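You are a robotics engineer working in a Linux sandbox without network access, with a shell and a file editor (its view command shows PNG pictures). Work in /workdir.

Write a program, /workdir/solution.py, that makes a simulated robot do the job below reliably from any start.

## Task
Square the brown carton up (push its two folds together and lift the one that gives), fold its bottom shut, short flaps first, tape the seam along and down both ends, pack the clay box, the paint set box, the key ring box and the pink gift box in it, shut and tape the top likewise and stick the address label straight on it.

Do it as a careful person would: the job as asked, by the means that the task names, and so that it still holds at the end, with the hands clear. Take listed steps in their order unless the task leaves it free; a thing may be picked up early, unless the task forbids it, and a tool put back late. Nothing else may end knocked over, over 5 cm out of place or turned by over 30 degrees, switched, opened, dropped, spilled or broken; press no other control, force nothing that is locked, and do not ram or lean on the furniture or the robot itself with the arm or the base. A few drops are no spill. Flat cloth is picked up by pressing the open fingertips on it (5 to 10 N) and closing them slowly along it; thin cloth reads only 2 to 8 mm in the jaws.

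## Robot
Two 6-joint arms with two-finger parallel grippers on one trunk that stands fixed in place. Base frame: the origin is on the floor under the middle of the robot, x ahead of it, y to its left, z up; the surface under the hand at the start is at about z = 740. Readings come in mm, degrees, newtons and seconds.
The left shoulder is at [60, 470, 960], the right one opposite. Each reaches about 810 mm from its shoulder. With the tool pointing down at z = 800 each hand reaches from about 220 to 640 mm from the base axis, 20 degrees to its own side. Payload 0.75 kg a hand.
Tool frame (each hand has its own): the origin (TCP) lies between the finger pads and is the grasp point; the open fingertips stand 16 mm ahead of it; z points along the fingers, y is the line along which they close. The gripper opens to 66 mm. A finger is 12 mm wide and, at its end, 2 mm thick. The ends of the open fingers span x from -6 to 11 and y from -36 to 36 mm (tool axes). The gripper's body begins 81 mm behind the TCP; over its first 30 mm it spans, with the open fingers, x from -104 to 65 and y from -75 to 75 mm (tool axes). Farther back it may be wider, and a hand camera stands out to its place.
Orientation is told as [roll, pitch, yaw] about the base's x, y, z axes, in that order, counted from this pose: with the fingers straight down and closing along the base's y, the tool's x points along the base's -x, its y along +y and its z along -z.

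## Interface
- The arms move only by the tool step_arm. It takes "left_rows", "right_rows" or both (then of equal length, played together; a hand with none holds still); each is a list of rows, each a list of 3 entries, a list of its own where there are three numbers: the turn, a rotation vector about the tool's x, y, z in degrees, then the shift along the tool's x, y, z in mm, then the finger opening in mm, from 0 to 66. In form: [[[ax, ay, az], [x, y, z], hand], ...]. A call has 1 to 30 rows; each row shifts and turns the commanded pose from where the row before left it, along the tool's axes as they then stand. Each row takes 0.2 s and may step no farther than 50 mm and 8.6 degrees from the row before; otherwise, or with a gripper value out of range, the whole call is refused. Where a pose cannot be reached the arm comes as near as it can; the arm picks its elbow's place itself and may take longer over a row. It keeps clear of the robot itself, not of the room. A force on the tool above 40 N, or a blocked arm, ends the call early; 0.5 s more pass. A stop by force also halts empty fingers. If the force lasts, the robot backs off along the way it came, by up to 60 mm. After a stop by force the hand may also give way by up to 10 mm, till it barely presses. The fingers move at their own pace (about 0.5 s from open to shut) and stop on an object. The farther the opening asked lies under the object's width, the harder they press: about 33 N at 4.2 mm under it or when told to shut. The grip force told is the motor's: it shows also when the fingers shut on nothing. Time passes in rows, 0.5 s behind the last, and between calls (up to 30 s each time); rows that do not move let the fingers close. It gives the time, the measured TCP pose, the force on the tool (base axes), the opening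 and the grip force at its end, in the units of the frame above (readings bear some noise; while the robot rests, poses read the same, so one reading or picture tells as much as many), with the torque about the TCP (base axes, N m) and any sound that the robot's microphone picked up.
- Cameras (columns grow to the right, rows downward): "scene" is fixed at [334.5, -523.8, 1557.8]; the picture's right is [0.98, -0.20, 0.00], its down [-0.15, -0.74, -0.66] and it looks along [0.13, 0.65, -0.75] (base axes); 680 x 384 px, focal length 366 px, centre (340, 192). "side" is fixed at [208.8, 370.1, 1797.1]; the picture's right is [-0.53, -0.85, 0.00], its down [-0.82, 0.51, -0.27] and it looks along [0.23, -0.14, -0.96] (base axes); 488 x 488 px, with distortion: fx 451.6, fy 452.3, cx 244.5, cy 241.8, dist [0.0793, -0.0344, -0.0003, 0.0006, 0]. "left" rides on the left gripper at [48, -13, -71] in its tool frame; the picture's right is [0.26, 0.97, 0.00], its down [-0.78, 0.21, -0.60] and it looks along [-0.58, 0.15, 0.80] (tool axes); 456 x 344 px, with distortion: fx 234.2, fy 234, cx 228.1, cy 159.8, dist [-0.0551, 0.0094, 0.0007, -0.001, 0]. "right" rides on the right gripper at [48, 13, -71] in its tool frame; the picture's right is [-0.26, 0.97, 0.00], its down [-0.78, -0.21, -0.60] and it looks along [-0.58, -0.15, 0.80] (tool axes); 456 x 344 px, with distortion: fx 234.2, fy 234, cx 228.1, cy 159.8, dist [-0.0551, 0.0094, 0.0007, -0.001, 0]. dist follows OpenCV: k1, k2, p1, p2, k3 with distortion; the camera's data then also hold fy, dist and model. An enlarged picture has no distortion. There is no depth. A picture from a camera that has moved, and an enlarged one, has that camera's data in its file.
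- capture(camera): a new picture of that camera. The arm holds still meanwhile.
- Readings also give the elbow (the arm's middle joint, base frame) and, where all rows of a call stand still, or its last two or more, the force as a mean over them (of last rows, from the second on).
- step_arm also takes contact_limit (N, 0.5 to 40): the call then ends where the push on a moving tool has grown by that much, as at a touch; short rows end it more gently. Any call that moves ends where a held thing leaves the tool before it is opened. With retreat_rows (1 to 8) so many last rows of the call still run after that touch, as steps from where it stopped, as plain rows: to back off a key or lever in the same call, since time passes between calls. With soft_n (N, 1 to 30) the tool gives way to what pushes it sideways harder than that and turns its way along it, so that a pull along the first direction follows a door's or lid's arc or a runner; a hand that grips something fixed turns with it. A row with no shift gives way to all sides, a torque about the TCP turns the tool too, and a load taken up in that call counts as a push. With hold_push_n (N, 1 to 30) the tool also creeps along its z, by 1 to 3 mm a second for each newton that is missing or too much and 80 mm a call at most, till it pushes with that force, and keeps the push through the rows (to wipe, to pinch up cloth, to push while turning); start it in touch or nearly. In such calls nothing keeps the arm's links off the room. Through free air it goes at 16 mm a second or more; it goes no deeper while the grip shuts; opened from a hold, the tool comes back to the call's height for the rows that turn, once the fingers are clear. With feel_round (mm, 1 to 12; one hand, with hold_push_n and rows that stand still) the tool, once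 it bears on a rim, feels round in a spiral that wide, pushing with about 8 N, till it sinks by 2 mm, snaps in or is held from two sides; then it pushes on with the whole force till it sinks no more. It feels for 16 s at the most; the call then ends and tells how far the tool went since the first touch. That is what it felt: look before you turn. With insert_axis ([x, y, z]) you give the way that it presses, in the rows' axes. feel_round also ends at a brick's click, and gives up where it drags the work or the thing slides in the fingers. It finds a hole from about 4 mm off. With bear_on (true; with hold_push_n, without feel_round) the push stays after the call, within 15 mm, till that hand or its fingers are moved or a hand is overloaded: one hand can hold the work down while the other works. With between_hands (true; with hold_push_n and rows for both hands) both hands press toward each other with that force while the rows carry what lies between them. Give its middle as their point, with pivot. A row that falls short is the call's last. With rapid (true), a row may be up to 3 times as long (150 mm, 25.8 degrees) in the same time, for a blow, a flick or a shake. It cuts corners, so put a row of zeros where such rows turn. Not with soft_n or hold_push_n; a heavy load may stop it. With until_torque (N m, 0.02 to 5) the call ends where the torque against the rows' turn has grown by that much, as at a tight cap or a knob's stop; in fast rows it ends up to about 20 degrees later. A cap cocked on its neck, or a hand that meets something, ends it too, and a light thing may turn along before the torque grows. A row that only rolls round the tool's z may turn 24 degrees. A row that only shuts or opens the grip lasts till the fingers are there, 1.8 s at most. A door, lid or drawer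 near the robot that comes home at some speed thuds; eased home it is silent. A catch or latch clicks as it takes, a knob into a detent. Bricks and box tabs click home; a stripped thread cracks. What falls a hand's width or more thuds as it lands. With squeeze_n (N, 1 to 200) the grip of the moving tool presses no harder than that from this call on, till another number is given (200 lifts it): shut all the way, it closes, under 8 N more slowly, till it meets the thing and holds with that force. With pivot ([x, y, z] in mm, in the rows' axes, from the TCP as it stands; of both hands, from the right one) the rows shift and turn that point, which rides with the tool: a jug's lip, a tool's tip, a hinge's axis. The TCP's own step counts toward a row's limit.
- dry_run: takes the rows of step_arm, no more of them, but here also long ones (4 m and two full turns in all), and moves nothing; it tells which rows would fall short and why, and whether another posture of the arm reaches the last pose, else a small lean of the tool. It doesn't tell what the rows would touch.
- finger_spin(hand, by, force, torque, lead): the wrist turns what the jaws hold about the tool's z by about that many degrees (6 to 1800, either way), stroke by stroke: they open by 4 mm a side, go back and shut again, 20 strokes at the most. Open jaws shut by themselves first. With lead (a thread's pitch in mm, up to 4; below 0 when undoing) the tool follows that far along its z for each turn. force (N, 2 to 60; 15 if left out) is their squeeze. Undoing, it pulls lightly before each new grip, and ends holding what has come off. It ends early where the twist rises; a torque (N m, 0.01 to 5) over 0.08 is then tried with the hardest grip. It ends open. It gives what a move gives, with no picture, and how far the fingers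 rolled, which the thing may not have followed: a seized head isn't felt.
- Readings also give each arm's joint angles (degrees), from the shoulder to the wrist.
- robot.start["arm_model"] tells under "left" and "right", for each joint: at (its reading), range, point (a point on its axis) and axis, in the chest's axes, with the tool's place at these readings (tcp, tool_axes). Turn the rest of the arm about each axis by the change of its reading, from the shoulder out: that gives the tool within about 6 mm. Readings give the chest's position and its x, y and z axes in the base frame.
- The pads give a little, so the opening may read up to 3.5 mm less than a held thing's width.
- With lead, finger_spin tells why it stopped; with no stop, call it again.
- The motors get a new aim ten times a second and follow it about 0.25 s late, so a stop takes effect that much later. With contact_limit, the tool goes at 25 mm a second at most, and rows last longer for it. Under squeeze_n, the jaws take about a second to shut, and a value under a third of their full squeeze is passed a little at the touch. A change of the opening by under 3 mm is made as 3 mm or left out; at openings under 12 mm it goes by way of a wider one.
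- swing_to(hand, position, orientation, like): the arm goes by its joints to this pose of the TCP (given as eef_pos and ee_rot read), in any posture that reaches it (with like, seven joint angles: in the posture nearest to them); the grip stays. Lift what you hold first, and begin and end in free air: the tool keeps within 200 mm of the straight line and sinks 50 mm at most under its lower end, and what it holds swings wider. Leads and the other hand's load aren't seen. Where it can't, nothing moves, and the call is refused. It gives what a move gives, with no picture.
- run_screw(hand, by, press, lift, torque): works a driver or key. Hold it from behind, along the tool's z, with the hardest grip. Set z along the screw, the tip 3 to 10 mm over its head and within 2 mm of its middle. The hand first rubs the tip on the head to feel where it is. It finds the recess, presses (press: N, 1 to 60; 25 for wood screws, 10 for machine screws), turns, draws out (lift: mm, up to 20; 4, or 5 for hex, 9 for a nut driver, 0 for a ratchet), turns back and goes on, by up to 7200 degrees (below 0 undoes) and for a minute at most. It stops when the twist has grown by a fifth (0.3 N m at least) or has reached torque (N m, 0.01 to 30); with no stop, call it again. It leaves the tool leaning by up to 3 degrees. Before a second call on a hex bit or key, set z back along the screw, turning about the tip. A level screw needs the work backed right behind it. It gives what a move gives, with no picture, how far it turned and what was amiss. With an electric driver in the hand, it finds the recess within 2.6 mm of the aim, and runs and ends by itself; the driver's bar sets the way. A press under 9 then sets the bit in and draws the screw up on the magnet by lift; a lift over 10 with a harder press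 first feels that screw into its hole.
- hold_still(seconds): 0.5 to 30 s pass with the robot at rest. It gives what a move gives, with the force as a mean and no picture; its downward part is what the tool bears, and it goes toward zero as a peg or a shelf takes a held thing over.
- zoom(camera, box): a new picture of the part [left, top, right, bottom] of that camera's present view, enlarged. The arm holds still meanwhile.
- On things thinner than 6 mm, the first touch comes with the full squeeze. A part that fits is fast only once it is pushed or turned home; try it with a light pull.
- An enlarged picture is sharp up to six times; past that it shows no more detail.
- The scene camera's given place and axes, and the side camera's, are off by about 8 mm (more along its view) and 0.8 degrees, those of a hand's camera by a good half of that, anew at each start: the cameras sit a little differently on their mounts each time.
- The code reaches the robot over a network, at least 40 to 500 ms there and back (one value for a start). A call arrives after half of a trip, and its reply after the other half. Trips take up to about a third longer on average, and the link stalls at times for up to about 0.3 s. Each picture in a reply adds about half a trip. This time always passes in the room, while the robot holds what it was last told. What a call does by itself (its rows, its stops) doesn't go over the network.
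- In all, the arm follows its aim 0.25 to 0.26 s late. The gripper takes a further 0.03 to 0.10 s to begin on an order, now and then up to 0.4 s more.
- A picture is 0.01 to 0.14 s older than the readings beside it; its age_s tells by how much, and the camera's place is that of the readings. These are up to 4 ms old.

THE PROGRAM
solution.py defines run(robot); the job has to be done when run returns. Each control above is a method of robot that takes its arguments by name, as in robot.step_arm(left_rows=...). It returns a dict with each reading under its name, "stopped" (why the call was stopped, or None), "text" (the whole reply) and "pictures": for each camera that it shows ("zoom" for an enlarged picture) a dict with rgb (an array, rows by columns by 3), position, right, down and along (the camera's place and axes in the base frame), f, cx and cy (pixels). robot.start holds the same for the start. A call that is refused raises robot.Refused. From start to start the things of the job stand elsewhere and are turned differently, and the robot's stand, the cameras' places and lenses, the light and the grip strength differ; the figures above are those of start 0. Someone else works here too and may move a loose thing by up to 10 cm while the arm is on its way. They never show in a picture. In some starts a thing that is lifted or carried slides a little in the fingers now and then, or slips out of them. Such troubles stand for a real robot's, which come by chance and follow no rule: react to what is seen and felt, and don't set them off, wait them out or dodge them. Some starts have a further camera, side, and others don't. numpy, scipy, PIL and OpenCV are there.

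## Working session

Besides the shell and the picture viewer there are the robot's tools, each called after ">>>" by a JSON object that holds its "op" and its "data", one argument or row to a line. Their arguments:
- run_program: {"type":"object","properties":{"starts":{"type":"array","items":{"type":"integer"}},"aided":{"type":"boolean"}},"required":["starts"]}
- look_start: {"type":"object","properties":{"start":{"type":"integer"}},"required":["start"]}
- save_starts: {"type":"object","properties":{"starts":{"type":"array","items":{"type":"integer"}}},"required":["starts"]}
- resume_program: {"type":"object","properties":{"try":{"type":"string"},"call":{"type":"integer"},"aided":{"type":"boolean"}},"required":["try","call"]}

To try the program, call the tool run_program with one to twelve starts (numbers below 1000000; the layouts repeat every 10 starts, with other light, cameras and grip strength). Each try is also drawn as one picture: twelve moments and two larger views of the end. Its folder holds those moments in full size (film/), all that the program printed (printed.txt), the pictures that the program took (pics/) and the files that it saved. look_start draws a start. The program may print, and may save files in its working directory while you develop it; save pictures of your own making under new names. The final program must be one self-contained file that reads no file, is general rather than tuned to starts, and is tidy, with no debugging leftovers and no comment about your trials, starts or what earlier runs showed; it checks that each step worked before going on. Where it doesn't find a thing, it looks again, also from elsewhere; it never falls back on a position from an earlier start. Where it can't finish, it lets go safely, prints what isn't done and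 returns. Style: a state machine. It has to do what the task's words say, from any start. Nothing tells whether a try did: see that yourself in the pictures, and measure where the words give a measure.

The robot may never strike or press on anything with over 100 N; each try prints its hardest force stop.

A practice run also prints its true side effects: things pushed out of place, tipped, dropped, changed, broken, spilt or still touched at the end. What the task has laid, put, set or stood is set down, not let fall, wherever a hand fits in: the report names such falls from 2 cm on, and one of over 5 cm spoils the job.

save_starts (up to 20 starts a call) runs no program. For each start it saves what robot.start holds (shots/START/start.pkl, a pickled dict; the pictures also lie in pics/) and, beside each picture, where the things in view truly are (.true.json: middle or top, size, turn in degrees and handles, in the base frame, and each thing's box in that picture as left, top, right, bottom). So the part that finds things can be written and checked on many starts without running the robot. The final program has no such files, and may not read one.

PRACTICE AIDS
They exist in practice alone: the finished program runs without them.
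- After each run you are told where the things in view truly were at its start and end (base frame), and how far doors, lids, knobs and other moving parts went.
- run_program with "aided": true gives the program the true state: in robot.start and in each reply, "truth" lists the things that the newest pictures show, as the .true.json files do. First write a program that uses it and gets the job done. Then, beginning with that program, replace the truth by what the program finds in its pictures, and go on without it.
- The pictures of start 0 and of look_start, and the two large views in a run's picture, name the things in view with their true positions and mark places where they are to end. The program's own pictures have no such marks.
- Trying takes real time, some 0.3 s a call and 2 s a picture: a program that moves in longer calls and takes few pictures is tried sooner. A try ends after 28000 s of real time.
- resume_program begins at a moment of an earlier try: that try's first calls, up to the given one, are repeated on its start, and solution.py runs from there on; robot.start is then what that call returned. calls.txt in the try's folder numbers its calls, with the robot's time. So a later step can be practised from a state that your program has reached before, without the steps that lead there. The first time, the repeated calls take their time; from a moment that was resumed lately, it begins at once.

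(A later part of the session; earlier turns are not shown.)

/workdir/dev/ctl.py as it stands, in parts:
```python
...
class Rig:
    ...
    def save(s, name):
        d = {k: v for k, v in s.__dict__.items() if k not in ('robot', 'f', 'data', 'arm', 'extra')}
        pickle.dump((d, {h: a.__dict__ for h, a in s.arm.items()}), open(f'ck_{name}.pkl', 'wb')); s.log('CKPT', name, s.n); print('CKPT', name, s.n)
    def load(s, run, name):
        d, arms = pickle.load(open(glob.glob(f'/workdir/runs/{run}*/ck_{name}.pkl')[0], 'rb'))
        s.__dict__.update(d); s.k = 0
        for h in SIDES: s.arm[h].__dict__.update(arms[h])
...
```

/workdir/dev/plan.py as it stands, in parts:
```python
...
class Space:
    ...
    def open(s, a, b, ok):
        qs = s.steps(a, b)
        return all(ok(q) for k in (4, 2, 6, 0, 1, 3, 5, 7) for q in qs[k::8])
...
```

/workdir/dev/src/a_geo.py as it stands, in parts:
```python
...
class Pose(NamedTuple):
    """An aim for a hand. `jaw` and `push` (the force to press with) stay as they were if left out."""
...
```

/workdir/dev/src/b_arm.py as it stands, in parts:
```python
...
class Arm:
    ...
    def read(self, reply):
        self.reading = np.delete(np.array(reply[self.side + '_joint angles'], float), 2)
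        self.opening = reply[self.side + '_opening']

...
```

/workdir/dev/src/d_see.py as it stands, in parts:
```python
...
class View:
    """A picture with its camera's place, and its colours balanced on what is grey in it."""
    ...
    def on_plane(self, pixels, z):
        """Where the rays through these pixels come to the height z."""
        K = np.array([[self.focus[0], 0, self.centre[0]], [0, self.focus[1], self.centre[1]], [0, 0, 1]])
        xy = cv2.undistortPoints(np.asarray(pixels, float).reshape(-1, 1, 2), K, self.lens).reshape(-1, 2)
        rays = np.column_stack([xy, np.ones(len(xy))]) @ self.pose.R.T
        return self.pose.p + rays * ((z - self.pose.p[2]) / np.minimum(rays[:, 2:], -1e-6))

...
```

```bash
cd /workdir/runs; awk '$1>=134' 107_start40/log.txt | cut -c1-230 | head -50;  awk '$1>=62' 107_start42/log.txt | cut -c1-200 | head -60
```

```text
137    fit 4 [395.7  13.  104.1  80.7   1.    1.2   2.2  -1.6] doubt [0.3 0.2 0.1 0.2] share 0.80 488
137    truth C[315.0, 6.0, 866.0] y-76.0 t90 lbf=0 fbf=-1 Bbf=0 lw=81 rw=81 Bw=98
140   L1466 l e[ 2.3  0.4 -1. ] o2.4 F[0 0 6] q[90 64] r e[ 1.5 -0.5  1.4] o2.7 F[ 0 -1  6] q[75 67]
141   L1469 l e[ 0.1 -0.2 -1.6] o2.4 F[  6 -12  -1] q[88 66] r e[ 1.3 -0.8  1.9] o2.7 F[-6 -9  1] q[77 64]
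142   L1471 l e[ 2.6  1.8 -1.8] o35.4 F[  7 -10   2] q[91 63] r e[-1.4 -0.2  0.1] o35.9 F[ 9 10  1] q[82 59]
142 STATE true_up t 320.9 tries 0
148    fit 4 [390.7  -1.6 104.9  79.   -0.1   0.9   2.3  -1.5] doubt [0.3 0.2 0.1 0.2] share 0.79 490
148    truth C[310.0, -7.0, 866.0] y-76.0 t90 lbf=-1 rbf=0 fbf=-1 Bbf=0 lw=79 rw=79 Bw=100
151   L1466 l e[ 1.3  2.4 -1.2] o2.7 F[ 1 -2  6] q[89 64] r e[ 1.1  2.1 -0.8] o2.7 F[-1 -2  4] q[79 65]
152   L1469 l e[-0.4 -0.5 -1.6] o2.7 F[  6 -11   0] q[86 68] r e[ 1.9 -1.1 -0. ] o2.7 F[-6 -9  0] q[82 62]
153   L1471 l e[ 1.4  0.3 -2.1] o35.6 F[  7 -10   3] q[88 65] r e[-1.1  3.5 -0.2] o35.6 F[8 9 1] q[85 58]
153 STATE true_up t 346.8 tries 0
159    fit 4 [385.7 -14.4 105.9  80.4  -0.    0.8   2.   -1.3] doubt [0.3 0.2 0.1 0.2] share 0.79 476
159    truth C[305.0, -23.0, 866.0] y-75.0 t90 lbf=-1 rbf=0 fbf=-1 Bbf=0 lw=81 rw=81 Bw=99
162   L1466 l e[ 2.2  1.2 -0.9] o2.4 F[-1  3  5] q[86 66] r e[1.8 0.1 1.2] o2.7 F[-1  0  5] q[83 63]
163   L1469 l e[-0.8 -0.9 -0.8] o2.4 F[  7 -12   1] q[83 69] r e[ 2.  -1.3  1.4] o2.7 F[-6 -9  0] q[85 60]
164   L1471 l e[-0.1  1.3 -0.6] o36.5 F[  8 -11   3] q[86 66] r e[ 0.9  1.6 -0.4] o35.6 F[8 8 2] q[88 57]
164 STATE true_up t 372.8 tries 0
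170    fit 4 [380.4 -24.8 106.1  83.    0.6   0.8   1.8  -1.2] doubt [0.2 0.2 0.1 0.2] share 0.76 475
170    truth C[300.0, -37.0, 866.0] y-74.0 t90 lbf=0 fbf=-1 rbf=0 Bbf=0 lw=83 rw=83 Bw=96
170 STATE crease t 377.9 tries 0
173   L1492 l e[ 1.7 -0.7  2.5] o65.9 F[ 2 -3  6] q[79 67] r e[1.9 2.4 4.6] o65.6 F[1 1 6] q[84 58]
174   L1493 l e[4.  2.7 0.2] o6.8 F[ 5 -6 -1] q[81 67] r e[ 8.9 -5.4  3. ] o6.5 F[8 4 1] q[85 57]
175   L1495 l e[0.8 2.1 0.5] o6.8 F[-8 15  2] q[63 83] r e[ 4.8 -5.7  2.3] o6.5 F[-11 -10   0] q[54 69]
176   L1498 l e[ 1.6  1.6 -2.8] o65.9 F[  7 -13   2] q[73 73] r e[-2.5  2.9  0.1] o65.9 F[11 11  2] q[69 53]
176 STATE shut t 399.9 tries 0
182    fit 4 [420.1 -31.4 138.4  87.2 100.   -0.1 100.   -1.2] doubt [0.3 0.3 0.2 0.2] share 0.71 405
182    truth C[361.0, -86.0, 866.0] y-42.0 t90 fbf=-1 Bbf=-1 lbf=116 lw=87 rbf=116 Bw=92 rw=87 ftf=0
185   L1515 l e[ 1.6  1.7 -2.2] o0.0 F[-15  11  -4] q[47 74] r e[-1.   1.3 -0.8] o0.0 F[-6 -4 -2] q[105  50]
186   L1516 l e[ 1.3  0.8 -5.6] o0.0 F[ 18 -14   2] q[50 71] r e[-0.9  0.7 -3.1] o0.0 F[-6 -6 -1] q[102  49]
187   L1520 l e[-2.1 -2.   3.7] o0.0 F[ 3 -2 16] q[56 66] r e[0.7 1.3 0.9] o0.0 F[ 3  2 11] q[104  28]
188   L1532 l e[-0.7  1.1 -7.2] o0.0 F[ 1 -1 -7] q[52 69]
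189   L1533 l e[-0.6  2.  -2.2] o0.0 F[-16  10  -4] q[44 76]
193    fit 3 [416.7 -34.4 139.3  87.1 100.   49.6 100.   90. ] doubt [0.3 0.3 0.2 0.3] share 0.74 202
193    truth C[359.0, -90.0, 866.0] y-41.0 t90 fbf=91 rbf=115 Bbf=47 lbf=115 rw=87 Bw=92 lw=87 ftf=1
195   L1539 l e[12.7  9.5  2.3] o65.9 F[-5 12 28] q[86 37]
196   L1541 r e[-0.4  1.7  0.7] o0.0 F[ 7  5 -4] q[115  30]
196 STATE fetch_gun t 442.0 tries 0
198    fit 1 [ 409.5 -422.2    0.4  767.7] doubt [0.6 0.2 0.2 1.6] share 0.99 121
198    note tape gun [ 409.5 -422.2    0.4  767.7] [454.0, -405.0, 769.0] 0.0
200   L1598 r e[0.4 1.9 0. ] o50.0 F[1 0 4] q[123  30]
201   L1599 r e[-0.1 -0.1 -0.9] o50.0 F[2 1 1] q[123  30]
202   L1600 r e[-1.9 -0.4 -1.3] o21.6 F[1 0 3] q[123  30]
203 !! step_arm Stopped stopped in row 30 (right hand): the held thing left the tool; the commanded pose is now the measured one [('l', array([388.8,   4.8, 939.1])), ('r', array([ 478.9, -407.9,  930.6]))]
203   L1604 r e[0. 0. 0.] o0.0 F[ 3 -1  0] q[91 90]
203 FAILED fetch_gun Stopped('stopped in row 30 (right hand): the held thing left the tool; the commanded pose is now the measured one') 
203 STATE recover t 457.4 tries 0
204   L1904 r e[0. 0. 0.] o20.0 F[ 1 -1  0] q[91 90]
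205   L1904 l e[ 0. -0.  1.] o65.9 F[ 1 -1  5] q[86 37]
206   L1904 l e[ 0.9  0.2 -1.2] o65.9 F[ 1  1 -2] q[85 38]
62 STATE slide t 122.5 tries 0
68    fit 4 [449.4  85.9  82.5   2.1   0.    0.    0.    0. ] doubt [0.1 0.2 0.1 0.1] share 0.95 590
68    truth C[448.0, 87.0, 742.0] y-97.0 t0 Bw=178 lw=2
71   L1372 l e[-0.2  1.   0.8] o65.5 F[-4  5 15] q[68 62] r e[ 0.3 -1.   2.5] o65.7 F[-2 -3 14] q[71 61]
72   L1373 l e[3.3 1.9 0.5] o65.9 F[11 -7  2] q[85 53] r e[ 4.  -0.2  3.2] o65.9 F[10  8  5] q[80 56]
73   L1374 l e[-0.8  1.6 -2.3] o65.9 F[ 0  0 -7] q[85 61] r e[-1.2 -0.7 -1.5] o65.9 F[ 0  1 -6] q[80 63]
73 STATE slide t 145.2 tries 0
79    fit 4 [389.3  86.8  89.9   2.1   0.    0.    0.    0. ] doubt [0.2 0.2 0.1 0.2] share 0.82 444
79    truth C[387.0, 87.0, 742.0] y-90.0 t0 lw=2 fbf=0 Bw=178 ftf=0
79 STATE square t 149.8 tries 0
82   L1392 l e[-1.7  1.3 -0.9] o0.0 F[-4  2  4] q[122  29] r e[0.2 0.4 1.2] o65.9 F[2 2 3] q[109  33]
83   L1393 l e[-0.2  0.3  1.5] o0.0 F[-9  6 14] q[122  28] r e[-0.3 -0.8  2.9] o65.9 F[-1 -2 14] q[109  32]
84   L1396 l e[ 0.1  0.2 -0.2] o0.0 F[-7  3  6] q[122  28] r e[-1.5 -1.9 -1. ] o65.9 F[-6 -5  3] q[109  33]
85   L1397 r e[1.4 0.8 1.4] o65.9 F[-6 -7  3] q[108  33]
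86   L1397 l e[-0.6 -0.7 -0.7] o0.0 F[ 6 -3 -7] q[122  28] r e[-0.1  1.   0.6] o65.9 F[2 2 3] q[108  33]
87   L1397 l e[ 0.7 -1.1  1.3] o0.0 F[ 7 -2 -7] q[122  28] r e[-0.8  0.1 -0.9] o65.9 F[2 2 5] q[109  33]
88   L1398 l e[-1.6  0.7 -0.1] o0.0 F[-5  9  4] q[121  28] r e[-0.6 -1.1 -0.8] o65.9 F[-3 -8  4] q[107  34]
89   L1401 l e[-2.9 -2.4 -0.3] o0.0 F[ 7 10 -4] q[121  28] r e[-0.5  1.1 -1.1] o65.9 F[ 9 -5 -5] q[107  33]
90   L1403 l e[-4.5 -1.4 -0.8] o0.0 F[ 3 12 -4] q[122  28] r e[-0.3 -3.  -3.3] o66.1 F[ 9 -8 -4] q[111  35]
91   L1405 l e[-5.2 -1.4 -0.7] o0.0 F[-1  4 -1] q[122  28] r e[-2.9  1.9  0.2] o65.9 F[-2 -6  7] q[108  34]
92   L1406 l e[-0.6 -1.1  0.6] o0.0 F[ 4 -2 -7] q[122  34] r e[-1.2 -0.3 -2.2] o65.9 F[ 1  0 -7] q[108  41]
92    table_error [-1.8 -0.9]
92 FAILED square Trouble('the walls did not part') 
92 STATE recover t 179.3 tries 0
93   L1904 r e[-0.9 -0.3 -1.5] o65.9 F[ 2  1 -6] q[108  41]
94   L1904 l e[-1.7 -0.   0.6] o20.0 F[ 1 -1 -5] q[122  34]
96 STATE slide t 187.7 tries 0
102    fit 4 [387.3  88.3  90.4   1.9   0.    0.    0.    0. ] doubt [0.2 0.2 0.1 0.2] share 0.77 430
102    truth C[385.0, 89.0, 742.0] y-89.0 t0 Bw=178 lw=2 fbf=0 ftf=0
102 STATE square t 193.3 tries 1
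105   L1392 l e[-0.6  0.1 -0.5] o0.0 F[-2  1  5] q[123  29] r e[ 2.2 -1.1 -0.5] o65.9 F[0 0 3] q[108  34]
106   L1393 l e[-0.2 -0.1  1.2] o0.0 F[-5  4  8] q[123  28] r e[ 2.2 -1.1  3.1] o65.9 F[-2 -3 13] q[108  32]
107   L1396 l e[0.7 0.3 0.3] o0.0 F[-3  2  4] q[123  28] r e[-0. -2. -2.] o65.9 F[-5 -5  3] q[108  33]
108   L1397 r e[ 1.1 -0.3 -0.6] o65.9 F[ 0 -1 -6] q[108  33]
109   L1397 l e[ 0.2  0.8 -0.1] o0.0 F[ 4 -2 -7] q[123  28] r e[-0.1  0.1 -0.8] o65.9 F[ 1 -1 -7] q[108  33]
110   L1398 l e[-1.   2.6 -0.4] o0.0 F[-5 10  3] q[122  27] r e[-0.8  1.1  0.3] o65.9 F[-1 -5  3] q[107  34]
111   L1401 l e[-0.9  0.1 -0.4] o0.0 F[ 7 10 -4] q[122  27] r e[-1.4  3.3 -0. ] o65.9 F[10 -4 -6] q[107  34]
112   L1403 l e[-3.5  0.4 -0.6] o0.0 F[ 3 12 -5] q[122  27] r e[-2.  -1.7 -2.5] o66.1 F[ 8 -7 -3] q[110  36]
113   L1405 l e[-5.  -0.4 -0.3] o0.0 F[ 1  4 -2] q[122  28] r e[-4.   2.7  1. ] o65.9 F[ 1 -2  3] q[107  34]
114   L1406 l e[-2.5 -0.8 -0.5] o0.0 F[ 3 -2 -7] q[123  33] r e[-1.6 -0.6 -0.7] o65.9 F[ 0  1 -6] q[107  42]
114    table_error [-2.2 -0.8]
114 FAILED square Trouble('the walls did not part') 
114 STATE recover t 222.2 tries 0
115 END C[382.0, 90.0, 742.0] y-89.0 t0 clay box[449.0, 291.0, 765.0] y175.0 t0 paint set[460.0, 370.0, 763.0] y168.0 t0 key ring [471.0, 449.0, 761.0] y178.0 t0 pink gift[482.0, 529.0, 767.0] y165.0 
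116 END C[382.0, 90.0, 742.0] y-89.0 t0 clay box[449.0, 291.0, 765.0] y175.0 t0 paint set[460.0, 370.0, 763.0] y168.0 t0 key ring [471.0, 449.0, 761.0] y178.0 t0 pink gift[482.0, 529.0, 767.0] y165.0 
```

```bash
cd /workdir/runs; awk '$1>=96 && $1<=137' 107_start40/log.txt | cut -c1-200 | grep -v "^1[0-9][0-9]   L1[34][0-4][0-9] " | head -40;  awk '$1>=206' 107_start40/log.txt | cut -c1-220 | head -40; for d in 10[2357]_start*; do echo -n "$d: "; grep -E "table_error|walls did not|missed its|STATE true_up" $d/log.txt | awk '{if ($2=="table_error") printf "%s%s%s%s ", $3,$4,$5,$6; else if ($2=="STATE") printf "T"; else printf "FAIL "}'; echo; done | paste - - 
```

```text
100    fit 4 [394.2   2.7  89.7  70.4   0.    0.    0.    0. ] doubt [0.2 0.6 0.1 0.3] share 0.67 393
100    truth C[391.0, 2.0, 742.0] y-91.0 t0 Bw=109 lw=70 rw=70 fbf=1
100 STATE stand_up t 208.3 tries 0
107   L1450 l e[ 1.9 -0.3  1. ] o2.7 F[ 2 -2  5] q[58 84]
108   L1451 l e[ 1.5  0.  -1.3] o23.8 F[-1  1  4] q[58 84]
109   L1452 l e[ 1.5 -0.9 -2.3] o23.8 F[11 -9  2] q[74 71]
109 STATE true_up t 240.0 tries 0
115    fit 4 [415.4 111.4 107.4  51.8   0.    0.    0.    0. ] doubt [0.6 1.6 0.3 0.5] share 0.17 119
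115    fit 4 [389.7  33.9 108.6  69.3   0.9   1.5   1.7   0.5] doubt [0.3 0.3 0.2 0.2] share 0.78 430
115    truth C[308.0, 37.0, 866.0] y-72.0 t90 fbf=1 Bbf=0 lw=70 rw=70 Bw=109
118   L1466 l e[ 3.2  4.3 -0.4] o2.7 F[ 3 -2 11] q[98 60] r e[ 4.6 -3.7  4. ] o2.7 F[-2 -6  6] q[67 72]
119   L1469 l e[-1.7 -4.2  2.1] o2.7 F[  6 -13   1] q[93 66] r e[ 5.7 -3.1  9.1] o2.7 F[ -4 -10   6] q[71 66]
120   L1471 l e[-0.9  0.3 -0.4] o35.6 F[ 7 -9  2] q[95 64] r e[0.1 1.8 0.2] o35.9 F[ 9 10  2] q[76 60]
120 STATE true_up t 268.6 tries 0
126    fit 4 [399.6  25.8 103.8  79.1   1.6   1.    1.4  -0.2] doubt [0.3 0.2 0.1 0.2] share 0.78 447
126    truth C[319.0, 22.0, 866.0] y-77.0 t90 lbf=0 fbf=0 rbf=0 Bbf=0 lw=79 rw=79 Bw=100
129   L1466 l e[ 2.3  1.  -0.8] o2.4 F[2 0 7] q[93 62] r e[ 0.6  0.1 -1. ] o2.7 F[4 4 7] q[71 68]
130   L1469 l e[ 1.3 -0.8 -0.4] o2.4 F[  7 -10   0] q[90 65] r e[ 1.2 -2.1 -0.3] o2.7 F[ -6 -10  -1] q[73 66]
131   L1471 l e[ 2.5  0.6 -0.9] o36.5 F[  7 -10   2] q[92 63] r e[-1.4  0.8 -0.1] o35.6 F[ 8 10  2] q[78 60]
131 STATE true_up t 294.7 tries 0
137    fit 4 [395.7  13.  104.1  80.7   1.    1.2   2.2  -1.6] doubt [0.3 0.2 0.1 0.2] share 0.80 488
137    truth C[315.0, 6.0, 866.0] y-76.0 t90 lbf=0 fbf=-1 Bbf=0 lw=81 rw=81 Bw=98
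206   L1904 l e[ 0.9  0.2 -1.2] o65.9 F[ 1  1 -2] q[85 38]
207   L1904 l e[-1.5 -0.4 -6.4] o65.9 F[  7 -12  -2] q[87 42]
211 STATE shut t 481.9 tries 0
217    fit 4 [413.3 -29.6 136.8  87.1 100.  107.5 101.8  90. ] doubt [0.3 0.2 0.2 0.3] share 0.74 355
217    truth C[353.0, -83.0, 866.0] y-43.0 t90 fbf=53 Bbf=53 lbf=112 lw=87 rbf=112 Bw=92 rw=87 ftf=1
220   L1515 l e[-6.2 -5.9  4.1] o0.0 F[-13   9   1] q[54 68] r e[ 4.3  1.6 10. ] o0.0 F[-3 -3  4] q[100  28]
221   L1516 l e[-14.2 -13.9   7.5] o0.0 F[-3  0  6] q[55 68] r e[ 5.4  1.9 17.2] o0.0 F[5 5 2] q[105  26]
222   L1520 l e[-6.  -6.8  7.4] o0.0 F[ 2 -4  9] q[56 67] r e[4.4 1.  7.6] o0.0 F[4 4 5] q[106  26]
223   L1532 l e[ 1.2  1.  -1.5] o0.0 F[ 5 -4 -4] q[52 70]
224   L1533 l e[ 1.3 -0.6  0. ] o0.0 F[-16  11  -4] q[42 78]
228    fit 3 [398.2 -46.1 134.9  87.   99.5  40.4 100.   91.1] doubt [0.5 0.4 0.3 0.5] share 0.57 162
228    truth C[336.0, -98.0, 866.0] y-45.0 t90 fbf=86 Bbf=86 rbf=101 lbf=101 rw=87 Bw=92 lw=87 ftf=5 Btf=-2
230   L1539 l e[6.  3.5 2.8] o65.9 F[-5 12 25] q[87 36]
231   L1541 r e[0.7 2.9 6.9] o0.0 F[ 6  7 -3] q[116  27]
231 STATE fetch_gun t 519.0 tries 1
233    fit 1 [ 442.1 -349.6  -45.7  766.5] doubt [0.5 0.4 0.3 1.4] share 0.92 102
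233    note tape gun [ 442.1 -349.6  -45.7  766.5] [484.0, -373.0, 769.0] -46.0
235   L1598 r e[13.3 -7.9 20. ] o48.3 F[-8 -9 31] q[109  39]
236 !! step_arm Stopped stopped in row 1 (right hand): the force on the tool passed its limit at 44 N (the readings are from after the stop); the commanded pose is now the measured one [('l', array([368.6,  -7.9, 938.9])
236   L1599 r e[0. 0. 0.] o50.0 F[1 0 1] q[109  39]
236 FAILED fetch_gun Stopped('stopped in row 1 (right hand): the force on the tool passed its limit at 44 N (the readings are from after the stop); the commanded pose is now the measured one') 
236 STATE recover t 530.2 tries 0
237 END C[337.0, -102.0, 866.0] y-45.0 t90 clay box[523.0, 544.0, 765.0] y8.0 t0 paint set[530.0, 464.0, 763.0] y1.0 t0 key ring [538.0, 384.0, 761.0] y11.0 t0 pink gift[546.0, 305.0, 767.0] y-2.0 t0 address l[469.0, -25
238 END C[337.0, -102.0, 866.0] y-45.0 t90 clay box[523.0, 544.0, 765.0] y8.0 t0 paint set[530.0, 464.0, 763.0] y1.0 t0 key ring [538.0, 384.0, 761.0] y11.0 t0 pink gift[546.0, 305.0, 767.0] y-2.0 t0 address l[469.0, -25
102_start30: [-2.1-1.3] TTT	102_start31: [-2.-1.7] TTT
102_start32: [-1.5-1.1] [-2.-1.4] FAIL TTT	102_start33: [-2.4-0.5] TTT
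102_start34: [-2.5-1.3] TTT	102_start35: [-2.3-1.] TTT
102_start36: [-1.6-1.5] 	102_start37: [-1.3-0.7] TTT
102_start38: [-1.9-1.4] [-1.6-1.2] FAIL [-1.8-1.6] TTT	102_start39: [-2.3-0.8] TTT
103_start36: [-1.8-1.5] 	105_start34: [-2.6-1.4] TTT
105_start35: [-2.5-0.9] FAIL [-2.3-0.7] TTT	105_start36: [-1.7-1.5] TTT
105_start37: [-1.9-0.8] TT	105_start40: [-1.1-0.5] TT
105_start41: [-2.5-1.] TTTT	105_start42: [-1.6-0.8] FAIL [-1.5-0.9] TT
105_start43: [-1.9-1.3] TTT	105_start48: [-2.2-1.] TTT
105_start49: [-1.6-0.8] TTT	107_start36: [-1.7-1.4] TT
107_start37: [-1.-1.2] TTT	107_start40: [-1.4-0.8] TTTTTT
107_start42: [-1.8-0.9] FAIL [-2.2-0.8] FAIL 	107_start44: [-3.4-1.4] TT
107_start45: [-2.2-1.] TT	107_start47: [-2.5-1.2] TT
107_start53: [-2.1-0.3] TT	
```

```bash
cd /workdir/runs; grep -l "held thing left" */log.txt; for d in 105_start36 105_start42; do n=$(grep -n "held thing left" $d/log.txt | head -1 | cut -d: -f1); sed -n "$((n-8)),$((n+14))p" $d/log.txt | cut -c1-250; echo; done; grep -A3 "^202 " 107_start40/log.txt | cut -c1-150 | head; grep -i "thud\|heard" 107_start40/log.txt | head -5
```

```text
006_start1/log.txt
095_start22/log.txt
105_start36/log.txt
105_start42/log.txt
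107_start40/log.txt
439   L1750 l e[ 0.8 -2.1 -0.3] o55.5 F[1 0 4] q[120  29]
440    fit 1 [435.8 366.3 172.5 747.2] doubt [1.3 0.3 0.6 0.8] share 0.99 80
441   L1756 l e[-0.  -2.1 -0.1] o55.5 F[2 0 4] q[121  23]
442   L1757 l e[ 0.6 -1.4 -0. ] o55.5 F[0 1 2] q[121  23]
443   L1757 l e[ 0.   0.9 -0.5] o55.5 F[ 1 -1  2] q[121  23]
444   L1758 l e[-1.3  1.2 -0.8] o39.1 F[-3  1  4] q[121  24]
445   L1762 l e[-2.2  2.4 -1.3] o40.3 F[ 0 -1 -7] q[120  34]
445 STATE put_box t 961.3 tries 0
446 !! step_arm Stopped stopped in row 1 (left hand): the held thing left the tool; the commanded pose is now the measured one [('l', array([438.8, 364.1, 834.8])), ('r', array([ 328.6, -440.7, 1061.6]))]
446 FAILED put_box Stopped('stopped in row 1 (left hand): the held thing left the tool; the commanded pose is now the measured one') 
446 STATE recover t 961.3 tries 0
446    note paint set box [438.8 364.1 172.  748.3] [439.0, 364.0, 763.0] 172.0
447   L1877 r e[0. 0. 0.] o65.7 F[0 1 1] q[107  90]
448   L1877 l e[0. 0. 0.] o19.9 F[-1  1  0] q[119  35]
452 STATE take_box t 971.0 tries 0
455    fit 1 [430.6 367.8 171.1 748.4] doubt [0.8 0.3 0.6 2.2] share 0.95 59
455    note paint set box [430.6 367.8 171.1 748.4] [433.0, 366.0, 763.0] 171.0
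457   L1750 l e[ 1.   1.  -0.2] o56.0 F[2 0 4] q[122  29]
458    fit 1 [429.1 367.6 171.6 747.3] doubt [1.3 0.4 0.6 0.8] share 0.99 79
459   L1756 l e[-0.1  0.4 -1.2] o56.0 F[1 0 4] q[123  23]
460   L1757 l e[0.9 0.4 0.8] o56.0 F[ 6 -1 -7] q[123  23]
461   L1757 l e[0.9 0.4 0.8] o56.0 F[ 6 -1 -7] q[123  23]
462   L1757 l e[0.9 0.4 1.4] o56.0 F[ 5 -1 -6] q[123  23]

435 STATE take_box t 909.1 tries 0
438    fit 1 [451.6 289.9  -5.  749.5] doubt [0.4 0.3 0.5 1.6] share 1.00 112
438    note clay box [451.6 289.9  -5.  749.5] [449.0, 291.0, 765.0] 175.0
440   L1750 l e[ 1.3  0.  -1.3] o65.9 F[2 0 4] q[109  36]
441    fit 1 [448.6 290.6  -4.9 748.8] doubt [1.4 0.4 0.6 0.9] share 0.66 69
442   L1756 l e[ 1.5  0.  -1.3] o65.9 F[2 0 4] q[110  30]
443   L1757 l e[ 0.8 -0.3  0.1] o65.9 F[ 9 -5 -5] q[111  30]
444   L1758 l e[-0.5  0.4 -0.7] o49.6 F[ 9 -5 -2] q[111  30]
445 !! step_arm Stopped stopped in row 6 (left hand): the held thing left the tool; the commanded pose is now the measured one [('l', array([447.7, 290.4, 831.5])), ('r', array([ 332.4, -442.5, 1061.2]))]
445   L1762 l e[0. 0. 0.] o0.0 F[ 1 -2  0] q[110  39]
445 FAILED take_box Stopped('stopped in row 6 (left hand): the held thing left the tool; the commanded pose is now the measured one') 
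445 STATE recover t 924.8 tries 0
446 END C[339.0, -34.0, 792.0] y141.0 t90 clay box[445.0, 294.0, 765.0] y174.0 t0 paint set[460.0, 370.0, 763.0] y168.0 t0 key ring [471.0, 449.0, 761.0] y178.0 t0 pink gift[482.0, 529.0, 767.0] y165.0 t0 address l[481.0, -255.0, 815.0] y-96.0 t0 Btf
447 END C[339.0, -34.0, 792.0] y141.0 t90 clay box[445.0, 294.0, 765.0] y174.0 t0 paint set[460.0, 370.0, 763.0] y168.0 t0 key ring [471.0, 449.0, 761.0] y178.0 t0 pink gift[482.0, 529.0, 767.0] y165.0 t0 address l[481.0, -255.0, 815.0] y-96.0 t0 Btf

202   L1600 r e[-1.9 -0.4 -1.3] o21.6 F[1 0 3] q[123  30]
203 !! step_arm Stopped stopped in row 30 (right hand): the held thing left the tool; the commanded pose is now the measured one [('l', array([388.8, 
203   L1604 r e[0. 0. 0.] o0.0 F[ 3 -1  0] q[91 90]
203 FAILED fetch_gun Stopped('stopped in row 30 (right hand): the held thing left the tool; the commanded pose is now the measured one') 
```

```bash
cd /workdir/runs/107_start40; ls pics | tail -12 | tr '\n' ' '; python /workdir/dev/mos.py 2 640 $(ls pics/*right.png | tail -1) $(ls pics/*scene.png | tail -1)
```

```text
270_zoom.json 270_zoom.png 275_right.json 275_right.png 280_scene.json 280_scene.png 281_side.json 281_side.png 282_zoom.json 282_zoom.png 283_zoom.json 283_zoom.png /workdir/runs/107_start36 2 (482, 1280, 3)
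```

```bash
cd /workdir/runs/107_start40; cat /workdir/dev/mos.py; python - <<'E'
from PIL import Image
a=Image.open('pics/275_right.png').resize((684,516)); b=Image.open('pics/281_side.png').resize((516,516))
m=Image.new('RGB',(1200,516)); m.paste(a,(0,0)); m.paste(b,(684,0)); m.save('/workdir/pics/m.png')
E
```

```text
import sys, cv2, numpy as np, glob, os
# usage: mos.py cols width file...   (files relative to the newest run unless they exist)
cols, w = int(sys.argv[1]), int(sys.argv[2])
run = os.environ.get('RUN')
run = glob.glob(f'/workdir/runs/{run}_*')[0] if run else sorted(glob.glob('/workdir/runs/*'), key=lambda p:int(os.path.basename(p).split('_')[0]))[-1]
fs = []
for a in sys.argv[3:]:
    g = sorted(glob.glob(a)) or sorted(glob.glob(f'{run}/{a}')) or sorted(glob.glob(f'{run}/{a}.png')) or sorted(glob.glob(f'{run}/{a}.jpg'))
    fs += g
ims = []
for f in fs:
    im = cv2.imread(f)
    if im is None: continue
    im = cv2.resize(im, (w, int(im.shape[0]*w/im.shape[1])), interpolation=cv2.INTER_AREA if im.shape[1]>w else cv2.INTER_CUBIC)
    t = os.path.basename(f)[:-4]
    if len(set(os.path.dirname(x) for x in fs))>1: t = f.split('/runs/')[-1].split('/')[0]+' '+t
    cv2.putText(im, t, (4,14), 0, 0.45, (0,0,0), 3); cv2.putText(im, t, (4,14), 0, 0.45, (0,255,255), 1)
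    ims.append(im)
rows = []
for i in range(0, len(ims), cols):
    r = ims[i:i+cols]; h = max(x.shape[0] for x in r)
    r = [np.pad(x, ((0,h-x.shape[0]),(0,0),(0,0))) for x in r] + [np.zeros((h,w,3),np.uint8)]*(cols-len(r))
    rows.append(np.hstack(r))
cv2.imwrite('/workdir/pics/m.png', np.vstack(rows)); print(run, len(ims), np.vstack(rows).shape)
```

View /workdir/pics/m.png

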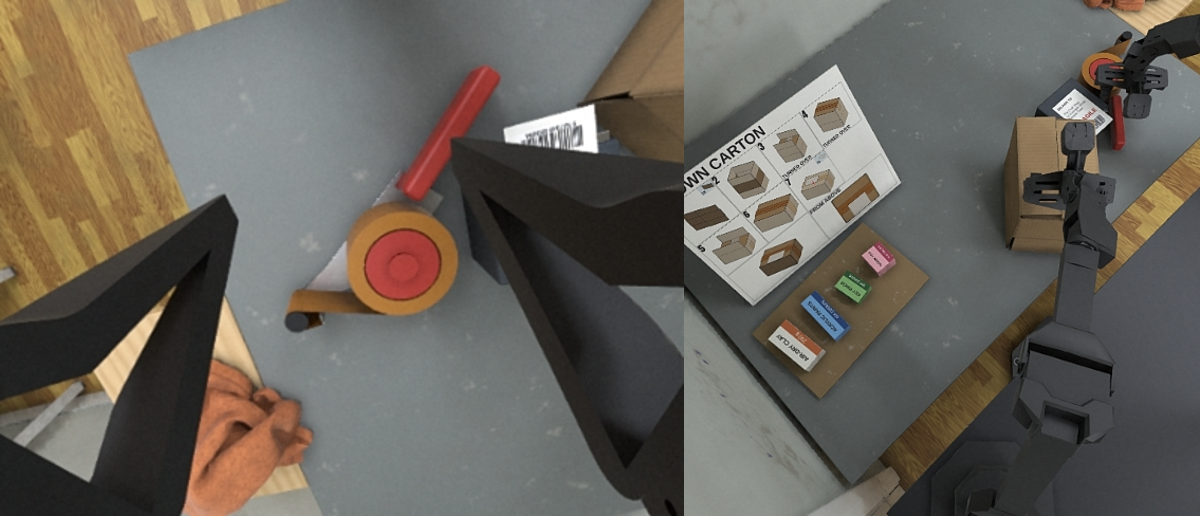

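```bash
cd /workdir/runs; for d in 095_start22; do n=$(grep -n "held thing left" $d/log.txt | head -1 | cut -d: -f1); sed -n "$((n-4)),$((n+3))p" $d/log.txt | cut -c1-200; echo; done; awk '$1>=232 && $1<=262' 107_start37/log.txt | grep -v "^[0-9]*   L" | cut -c1-220 | head -24
```

```text
285   L1645 l e[-0.3  2.3  1.8] o65.8 F[2 0 4] q[110  32]
286   L1646 l e[-1.3  2.8 -1.7] o65.8 F[-8  4  2] q[110  32]
287   L1646 l e[ 0.3  0.6 -0.6] o65.8 F[-7  4  1] q[110  32]
288   L1647 l e[ 0.8 -0.8 -0.4] o49.6 F[-4  2  2] q[110  32]
289 !! step_arm Stopped stopped in row 3 (left hand): the held thing left the tool; the commanded pose is now the measured one [('l', array([452.6, 290.5, 841.6])), ('r', array([ 329.3, -439.5, 1061.3
289   L1650 l e[0. 0. 0.] o0.0 F[0 0 1] q[108  41]
289 FAILED pack Stopped('stopped in row 3 (left hand): the held thing left the tool; the commanded pose is now the measured one') 
290 END C[339.0, -33.0, 792.0] y139.0 t90 clay box[447.0, 291.0, 765.0] y176.0 t0 paint set[460.0, 370.0, 763.0] y168.0 t0 key ring [471.0, 449.0, 761.0] y178.0 t0 pink gift[482.0, 528.0, 767.0] y165.

232       roller s 140 w -0 z 32 aim [140.  30.  60.] push 0.0 F 0.0 give 0.0 dq [ 0.  -0.2  0. ] o 21.8  
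232 STATE tape_last_end t 509.4 tries 0
233       roller s 141 w -2 z -11 aim [143. -13.  72.] push 0.0 F 0.3 give 0.0 dq [-0.1 -0.6 -0.4] o 21.8  
234       roller s 123 w 4 z -15 aim [125. -13.  72.] push 2.0 F 1.5 give -0.0 dq [-0.2  0.2 -0.1] o 21.8  
236       roller s 110 w 6 z -13 aim [124.  -11.9  72. ] push 5.6 F 2.4 give -0.0 dq [-1.3  0.2 -0.2] o 23.8 TRUE s 126 w -3 z -40 sl 82.4 give -8.4 slid -5 seam -1,-0 ds 0 
237   NOTE heard: snap, rip
238       roller s 111 w 3 z -10 aim [119.2  -1.   72. ] push 5.6 F 3.4 give -8.7 dq [-0.9  0.3  1.6] o 26.3 TRUE s 126 w -4 z -37 sl 81.7 give -16.7 slid -7 seam -1,-0 ds 0 RIP
240       roller s 118 w 6 z -14 aim [116.  -1.  72.] push 5.6 F 4.5 give -16.3 dq [-0.5  0.2  3.6] o 28.3 TRUE s 125 w -9 z -30 sl 83.8 give -20.6 slid -8 seam -1,-0 ds 0 
242   NOTE heard: rip
242       roller s 128 w -4 z -11 aim [117.   -7.8  70. ] push 2.0 F 3.9 give -21.1 dq [0.8 0.4 0.7] o 28.3  RIP
244       roller s 127 w -4 z -12 aim [116.  -12.9  70. ] push 5.6 F 7.7 give -21.1 dq [0.9 0.  0.4] o 28.3 TRUE s 126 w -19 z -17 sl 84.1 give -21.4 slid -8 seam -1,-0 ds 0 
246       roller s 127 w -4 z -14 aim [119.2 -17.4  70. ] push 5.6 F 7.1 give -21.1 dq [ 0.6 -0.3  0.6] o 28.3 TRUE s 125 w -17 z -19 sl 83.2 give -21.2 slid -7 seam -1,-0 ds 0 
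247   NOTE heard: rip
248       roller s 128 w -4 z -17 aim [121.4 -20.6  70. ] push 5.6 F 6.8 give -21.1 dq [ 0.5 -0.4  0.4] o 28.3 TRUE s 125 w -18 z -21 sl 83.6 give -21.2 slid -9 seam -1,-0 ds 0 RIP
250       roller s 127 w 5 z -24 aim [124.3 -27.4  68. ] push 2.0 F 2.5 give -21.1 dq [ 0.2 -0.2 -0.3] o 28.4  
252       roller s 128 w 5 z -25 aim [123.3 -28.3  68. ] push 5.6 F 6.3 give -21.3 dq [ 0.3 -0.2 -0.4] o 28.3 TRUE s 125 w -10 z -29 sl 83.9 give -21.4 slid -9 seam -1,-0 ds 0 
254       roller s 127 w -4 z -35 aim [125.3 -35.1  66. ] push 2.0 F 2.5 give -21.1 dq [0.2 0.1 0.2] o 28.4  
255   NOTE heard: rip
256       roller s 127 w -3 z -36 aim [124.3 -33.8  66. ] push 5.6 F 5.8 give -21.3 dq [0.1 0.2 0.4] o 28.3 TRUE s 125 w -16 z -39 sl 83.3 give -21.0 slid -7 seam -1,-1 ds 0 RIP
257   NOTE heard: rip
258       roller s 127 w 4 z -42 aim [125.6 -40.6  64. ] push 2.0 F 2.1 give -21.1 dq [0.1 0.  0.2] o 28.4  
259   NOTE heard: rip
260       roller s 128 w 4 z -42 aim [124.6 -39.3  64. ] push 5.6 F 5.9 give -21.3 dq [0.1 0.  0.5] o 28.3 TRUE s 126 w -10 z -45 sl 83.9 give -21.3 slid -9 seam -1,-1 ds 0 RIP
262       roller s 127 w -4 z -46 aim [126.1 -46.1  62. ] push 2.0 F 2.1 give -21.1 dq [ 0.1  0.1 -0.5] o 28.4  
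```

```bash
cd /workdir; python - <<'E'
import glob,json,pickle
for s in range(10):
    T={}
    for f in glob.glob(f'runs/089_start{s}/views.pkl')+glob.glob(f'runs/102_start3{s}/views.pkl'):
        with open(f,'rb') as f:
            try:
                while 1: T.update({t['name']:t for t in pickle.load(f)['truth']})
            except EOFError: pass
    print(s,[(n,t.get('centre'),t.get('size')) for n,t in T.items() if 'centre' in t and t['centre'][1]<-450 and t['centre'][2]>700])
E
cd /workdir/runs; python /workdir/dev/mos.py 4 340 "102_start3[0-7]/pics/000_scene.png" 
```

```text
0 [('orange t-shirt', [694.0, -658.0, 772.0], None)]
1 [('orange t-shirt', [694.0, -658.0, 772.0], None)]
2 [('orange t-shirt', [694.0, -658.0, 772.0], None)]
3 [('orange t-shirt', [694.0, -658.0, 772.0], None)]
4 [('red tape gun', [551.0, -456.0, 911.0], [307.0, 125.0, 58.0]), ('orange t-shirt', [694.0, -658.0, 772.0], None)]
5 [('orange t-shirt', [744.0, -658.0, 772.0], None)]
6 [('orange t-shirt', [694.0, -658.0, 772.0], None)]
7 [('red tape gun', [564.0, -469.0, 909.0], [307.0, 125.0, 58.0]), ('orange t-shirt', [694.0, -658.0, 772.0], None)]
8 [('orange t-shirt', [644.0, -658.0, 772.0], None)]
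9 [('orange t-shirt', [694.0, -658.0, 772.0], None)]
/workdir/runs/107_start36 8 (384, 1360, 3)
```

View /workdir/pics/m.png

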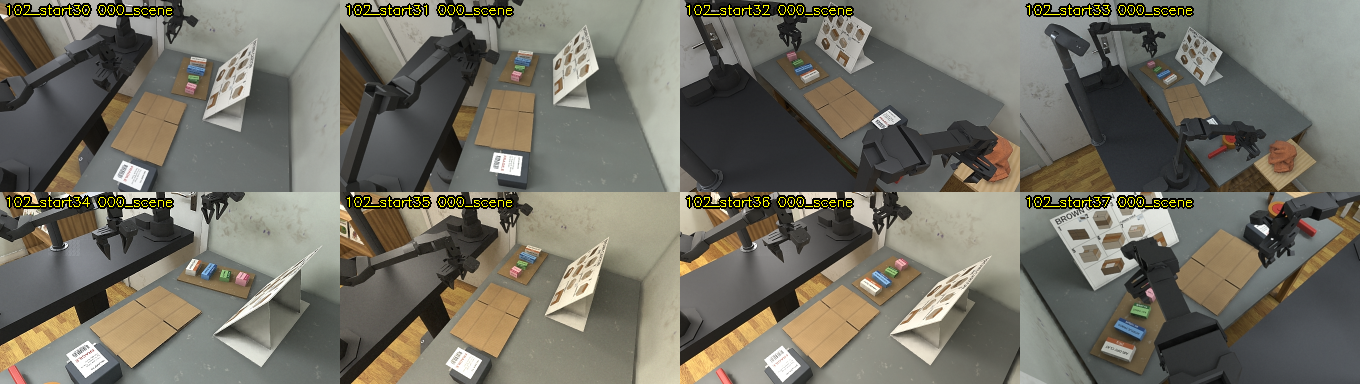

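```bash
cd /workdir/runs/107_start40; python - <<'E'
import glob,pickle
exec(''.join(open(f).read() for f in sorted(glob.glob('/workdir/dev/src/*.py'))))
R=[]
with open('views.pkl','rb') as f:
    try:
        while 1: R.append(pickle.load(f))
    except EOFError: pass
r=[r for r in R if r['camera']=='right'][-1]; p=dict(r['pic']); p['rgb']=cv2.imdecode(p['rgb'],1); v=View('right',p); v.pose=Pose(*r['pose'])
print(v.on_plane(np.array([(130,53),(222,325),(188,210),(312,512),(297,322)])/1.5,740).round())
E
```

```text
[[ 263. -589.  740.]
 [ 560. -609.  740.]
 [ 420. -593.  740.]
 [ 900. -602.  740.]
 [ 579. -523.  740.]]
```

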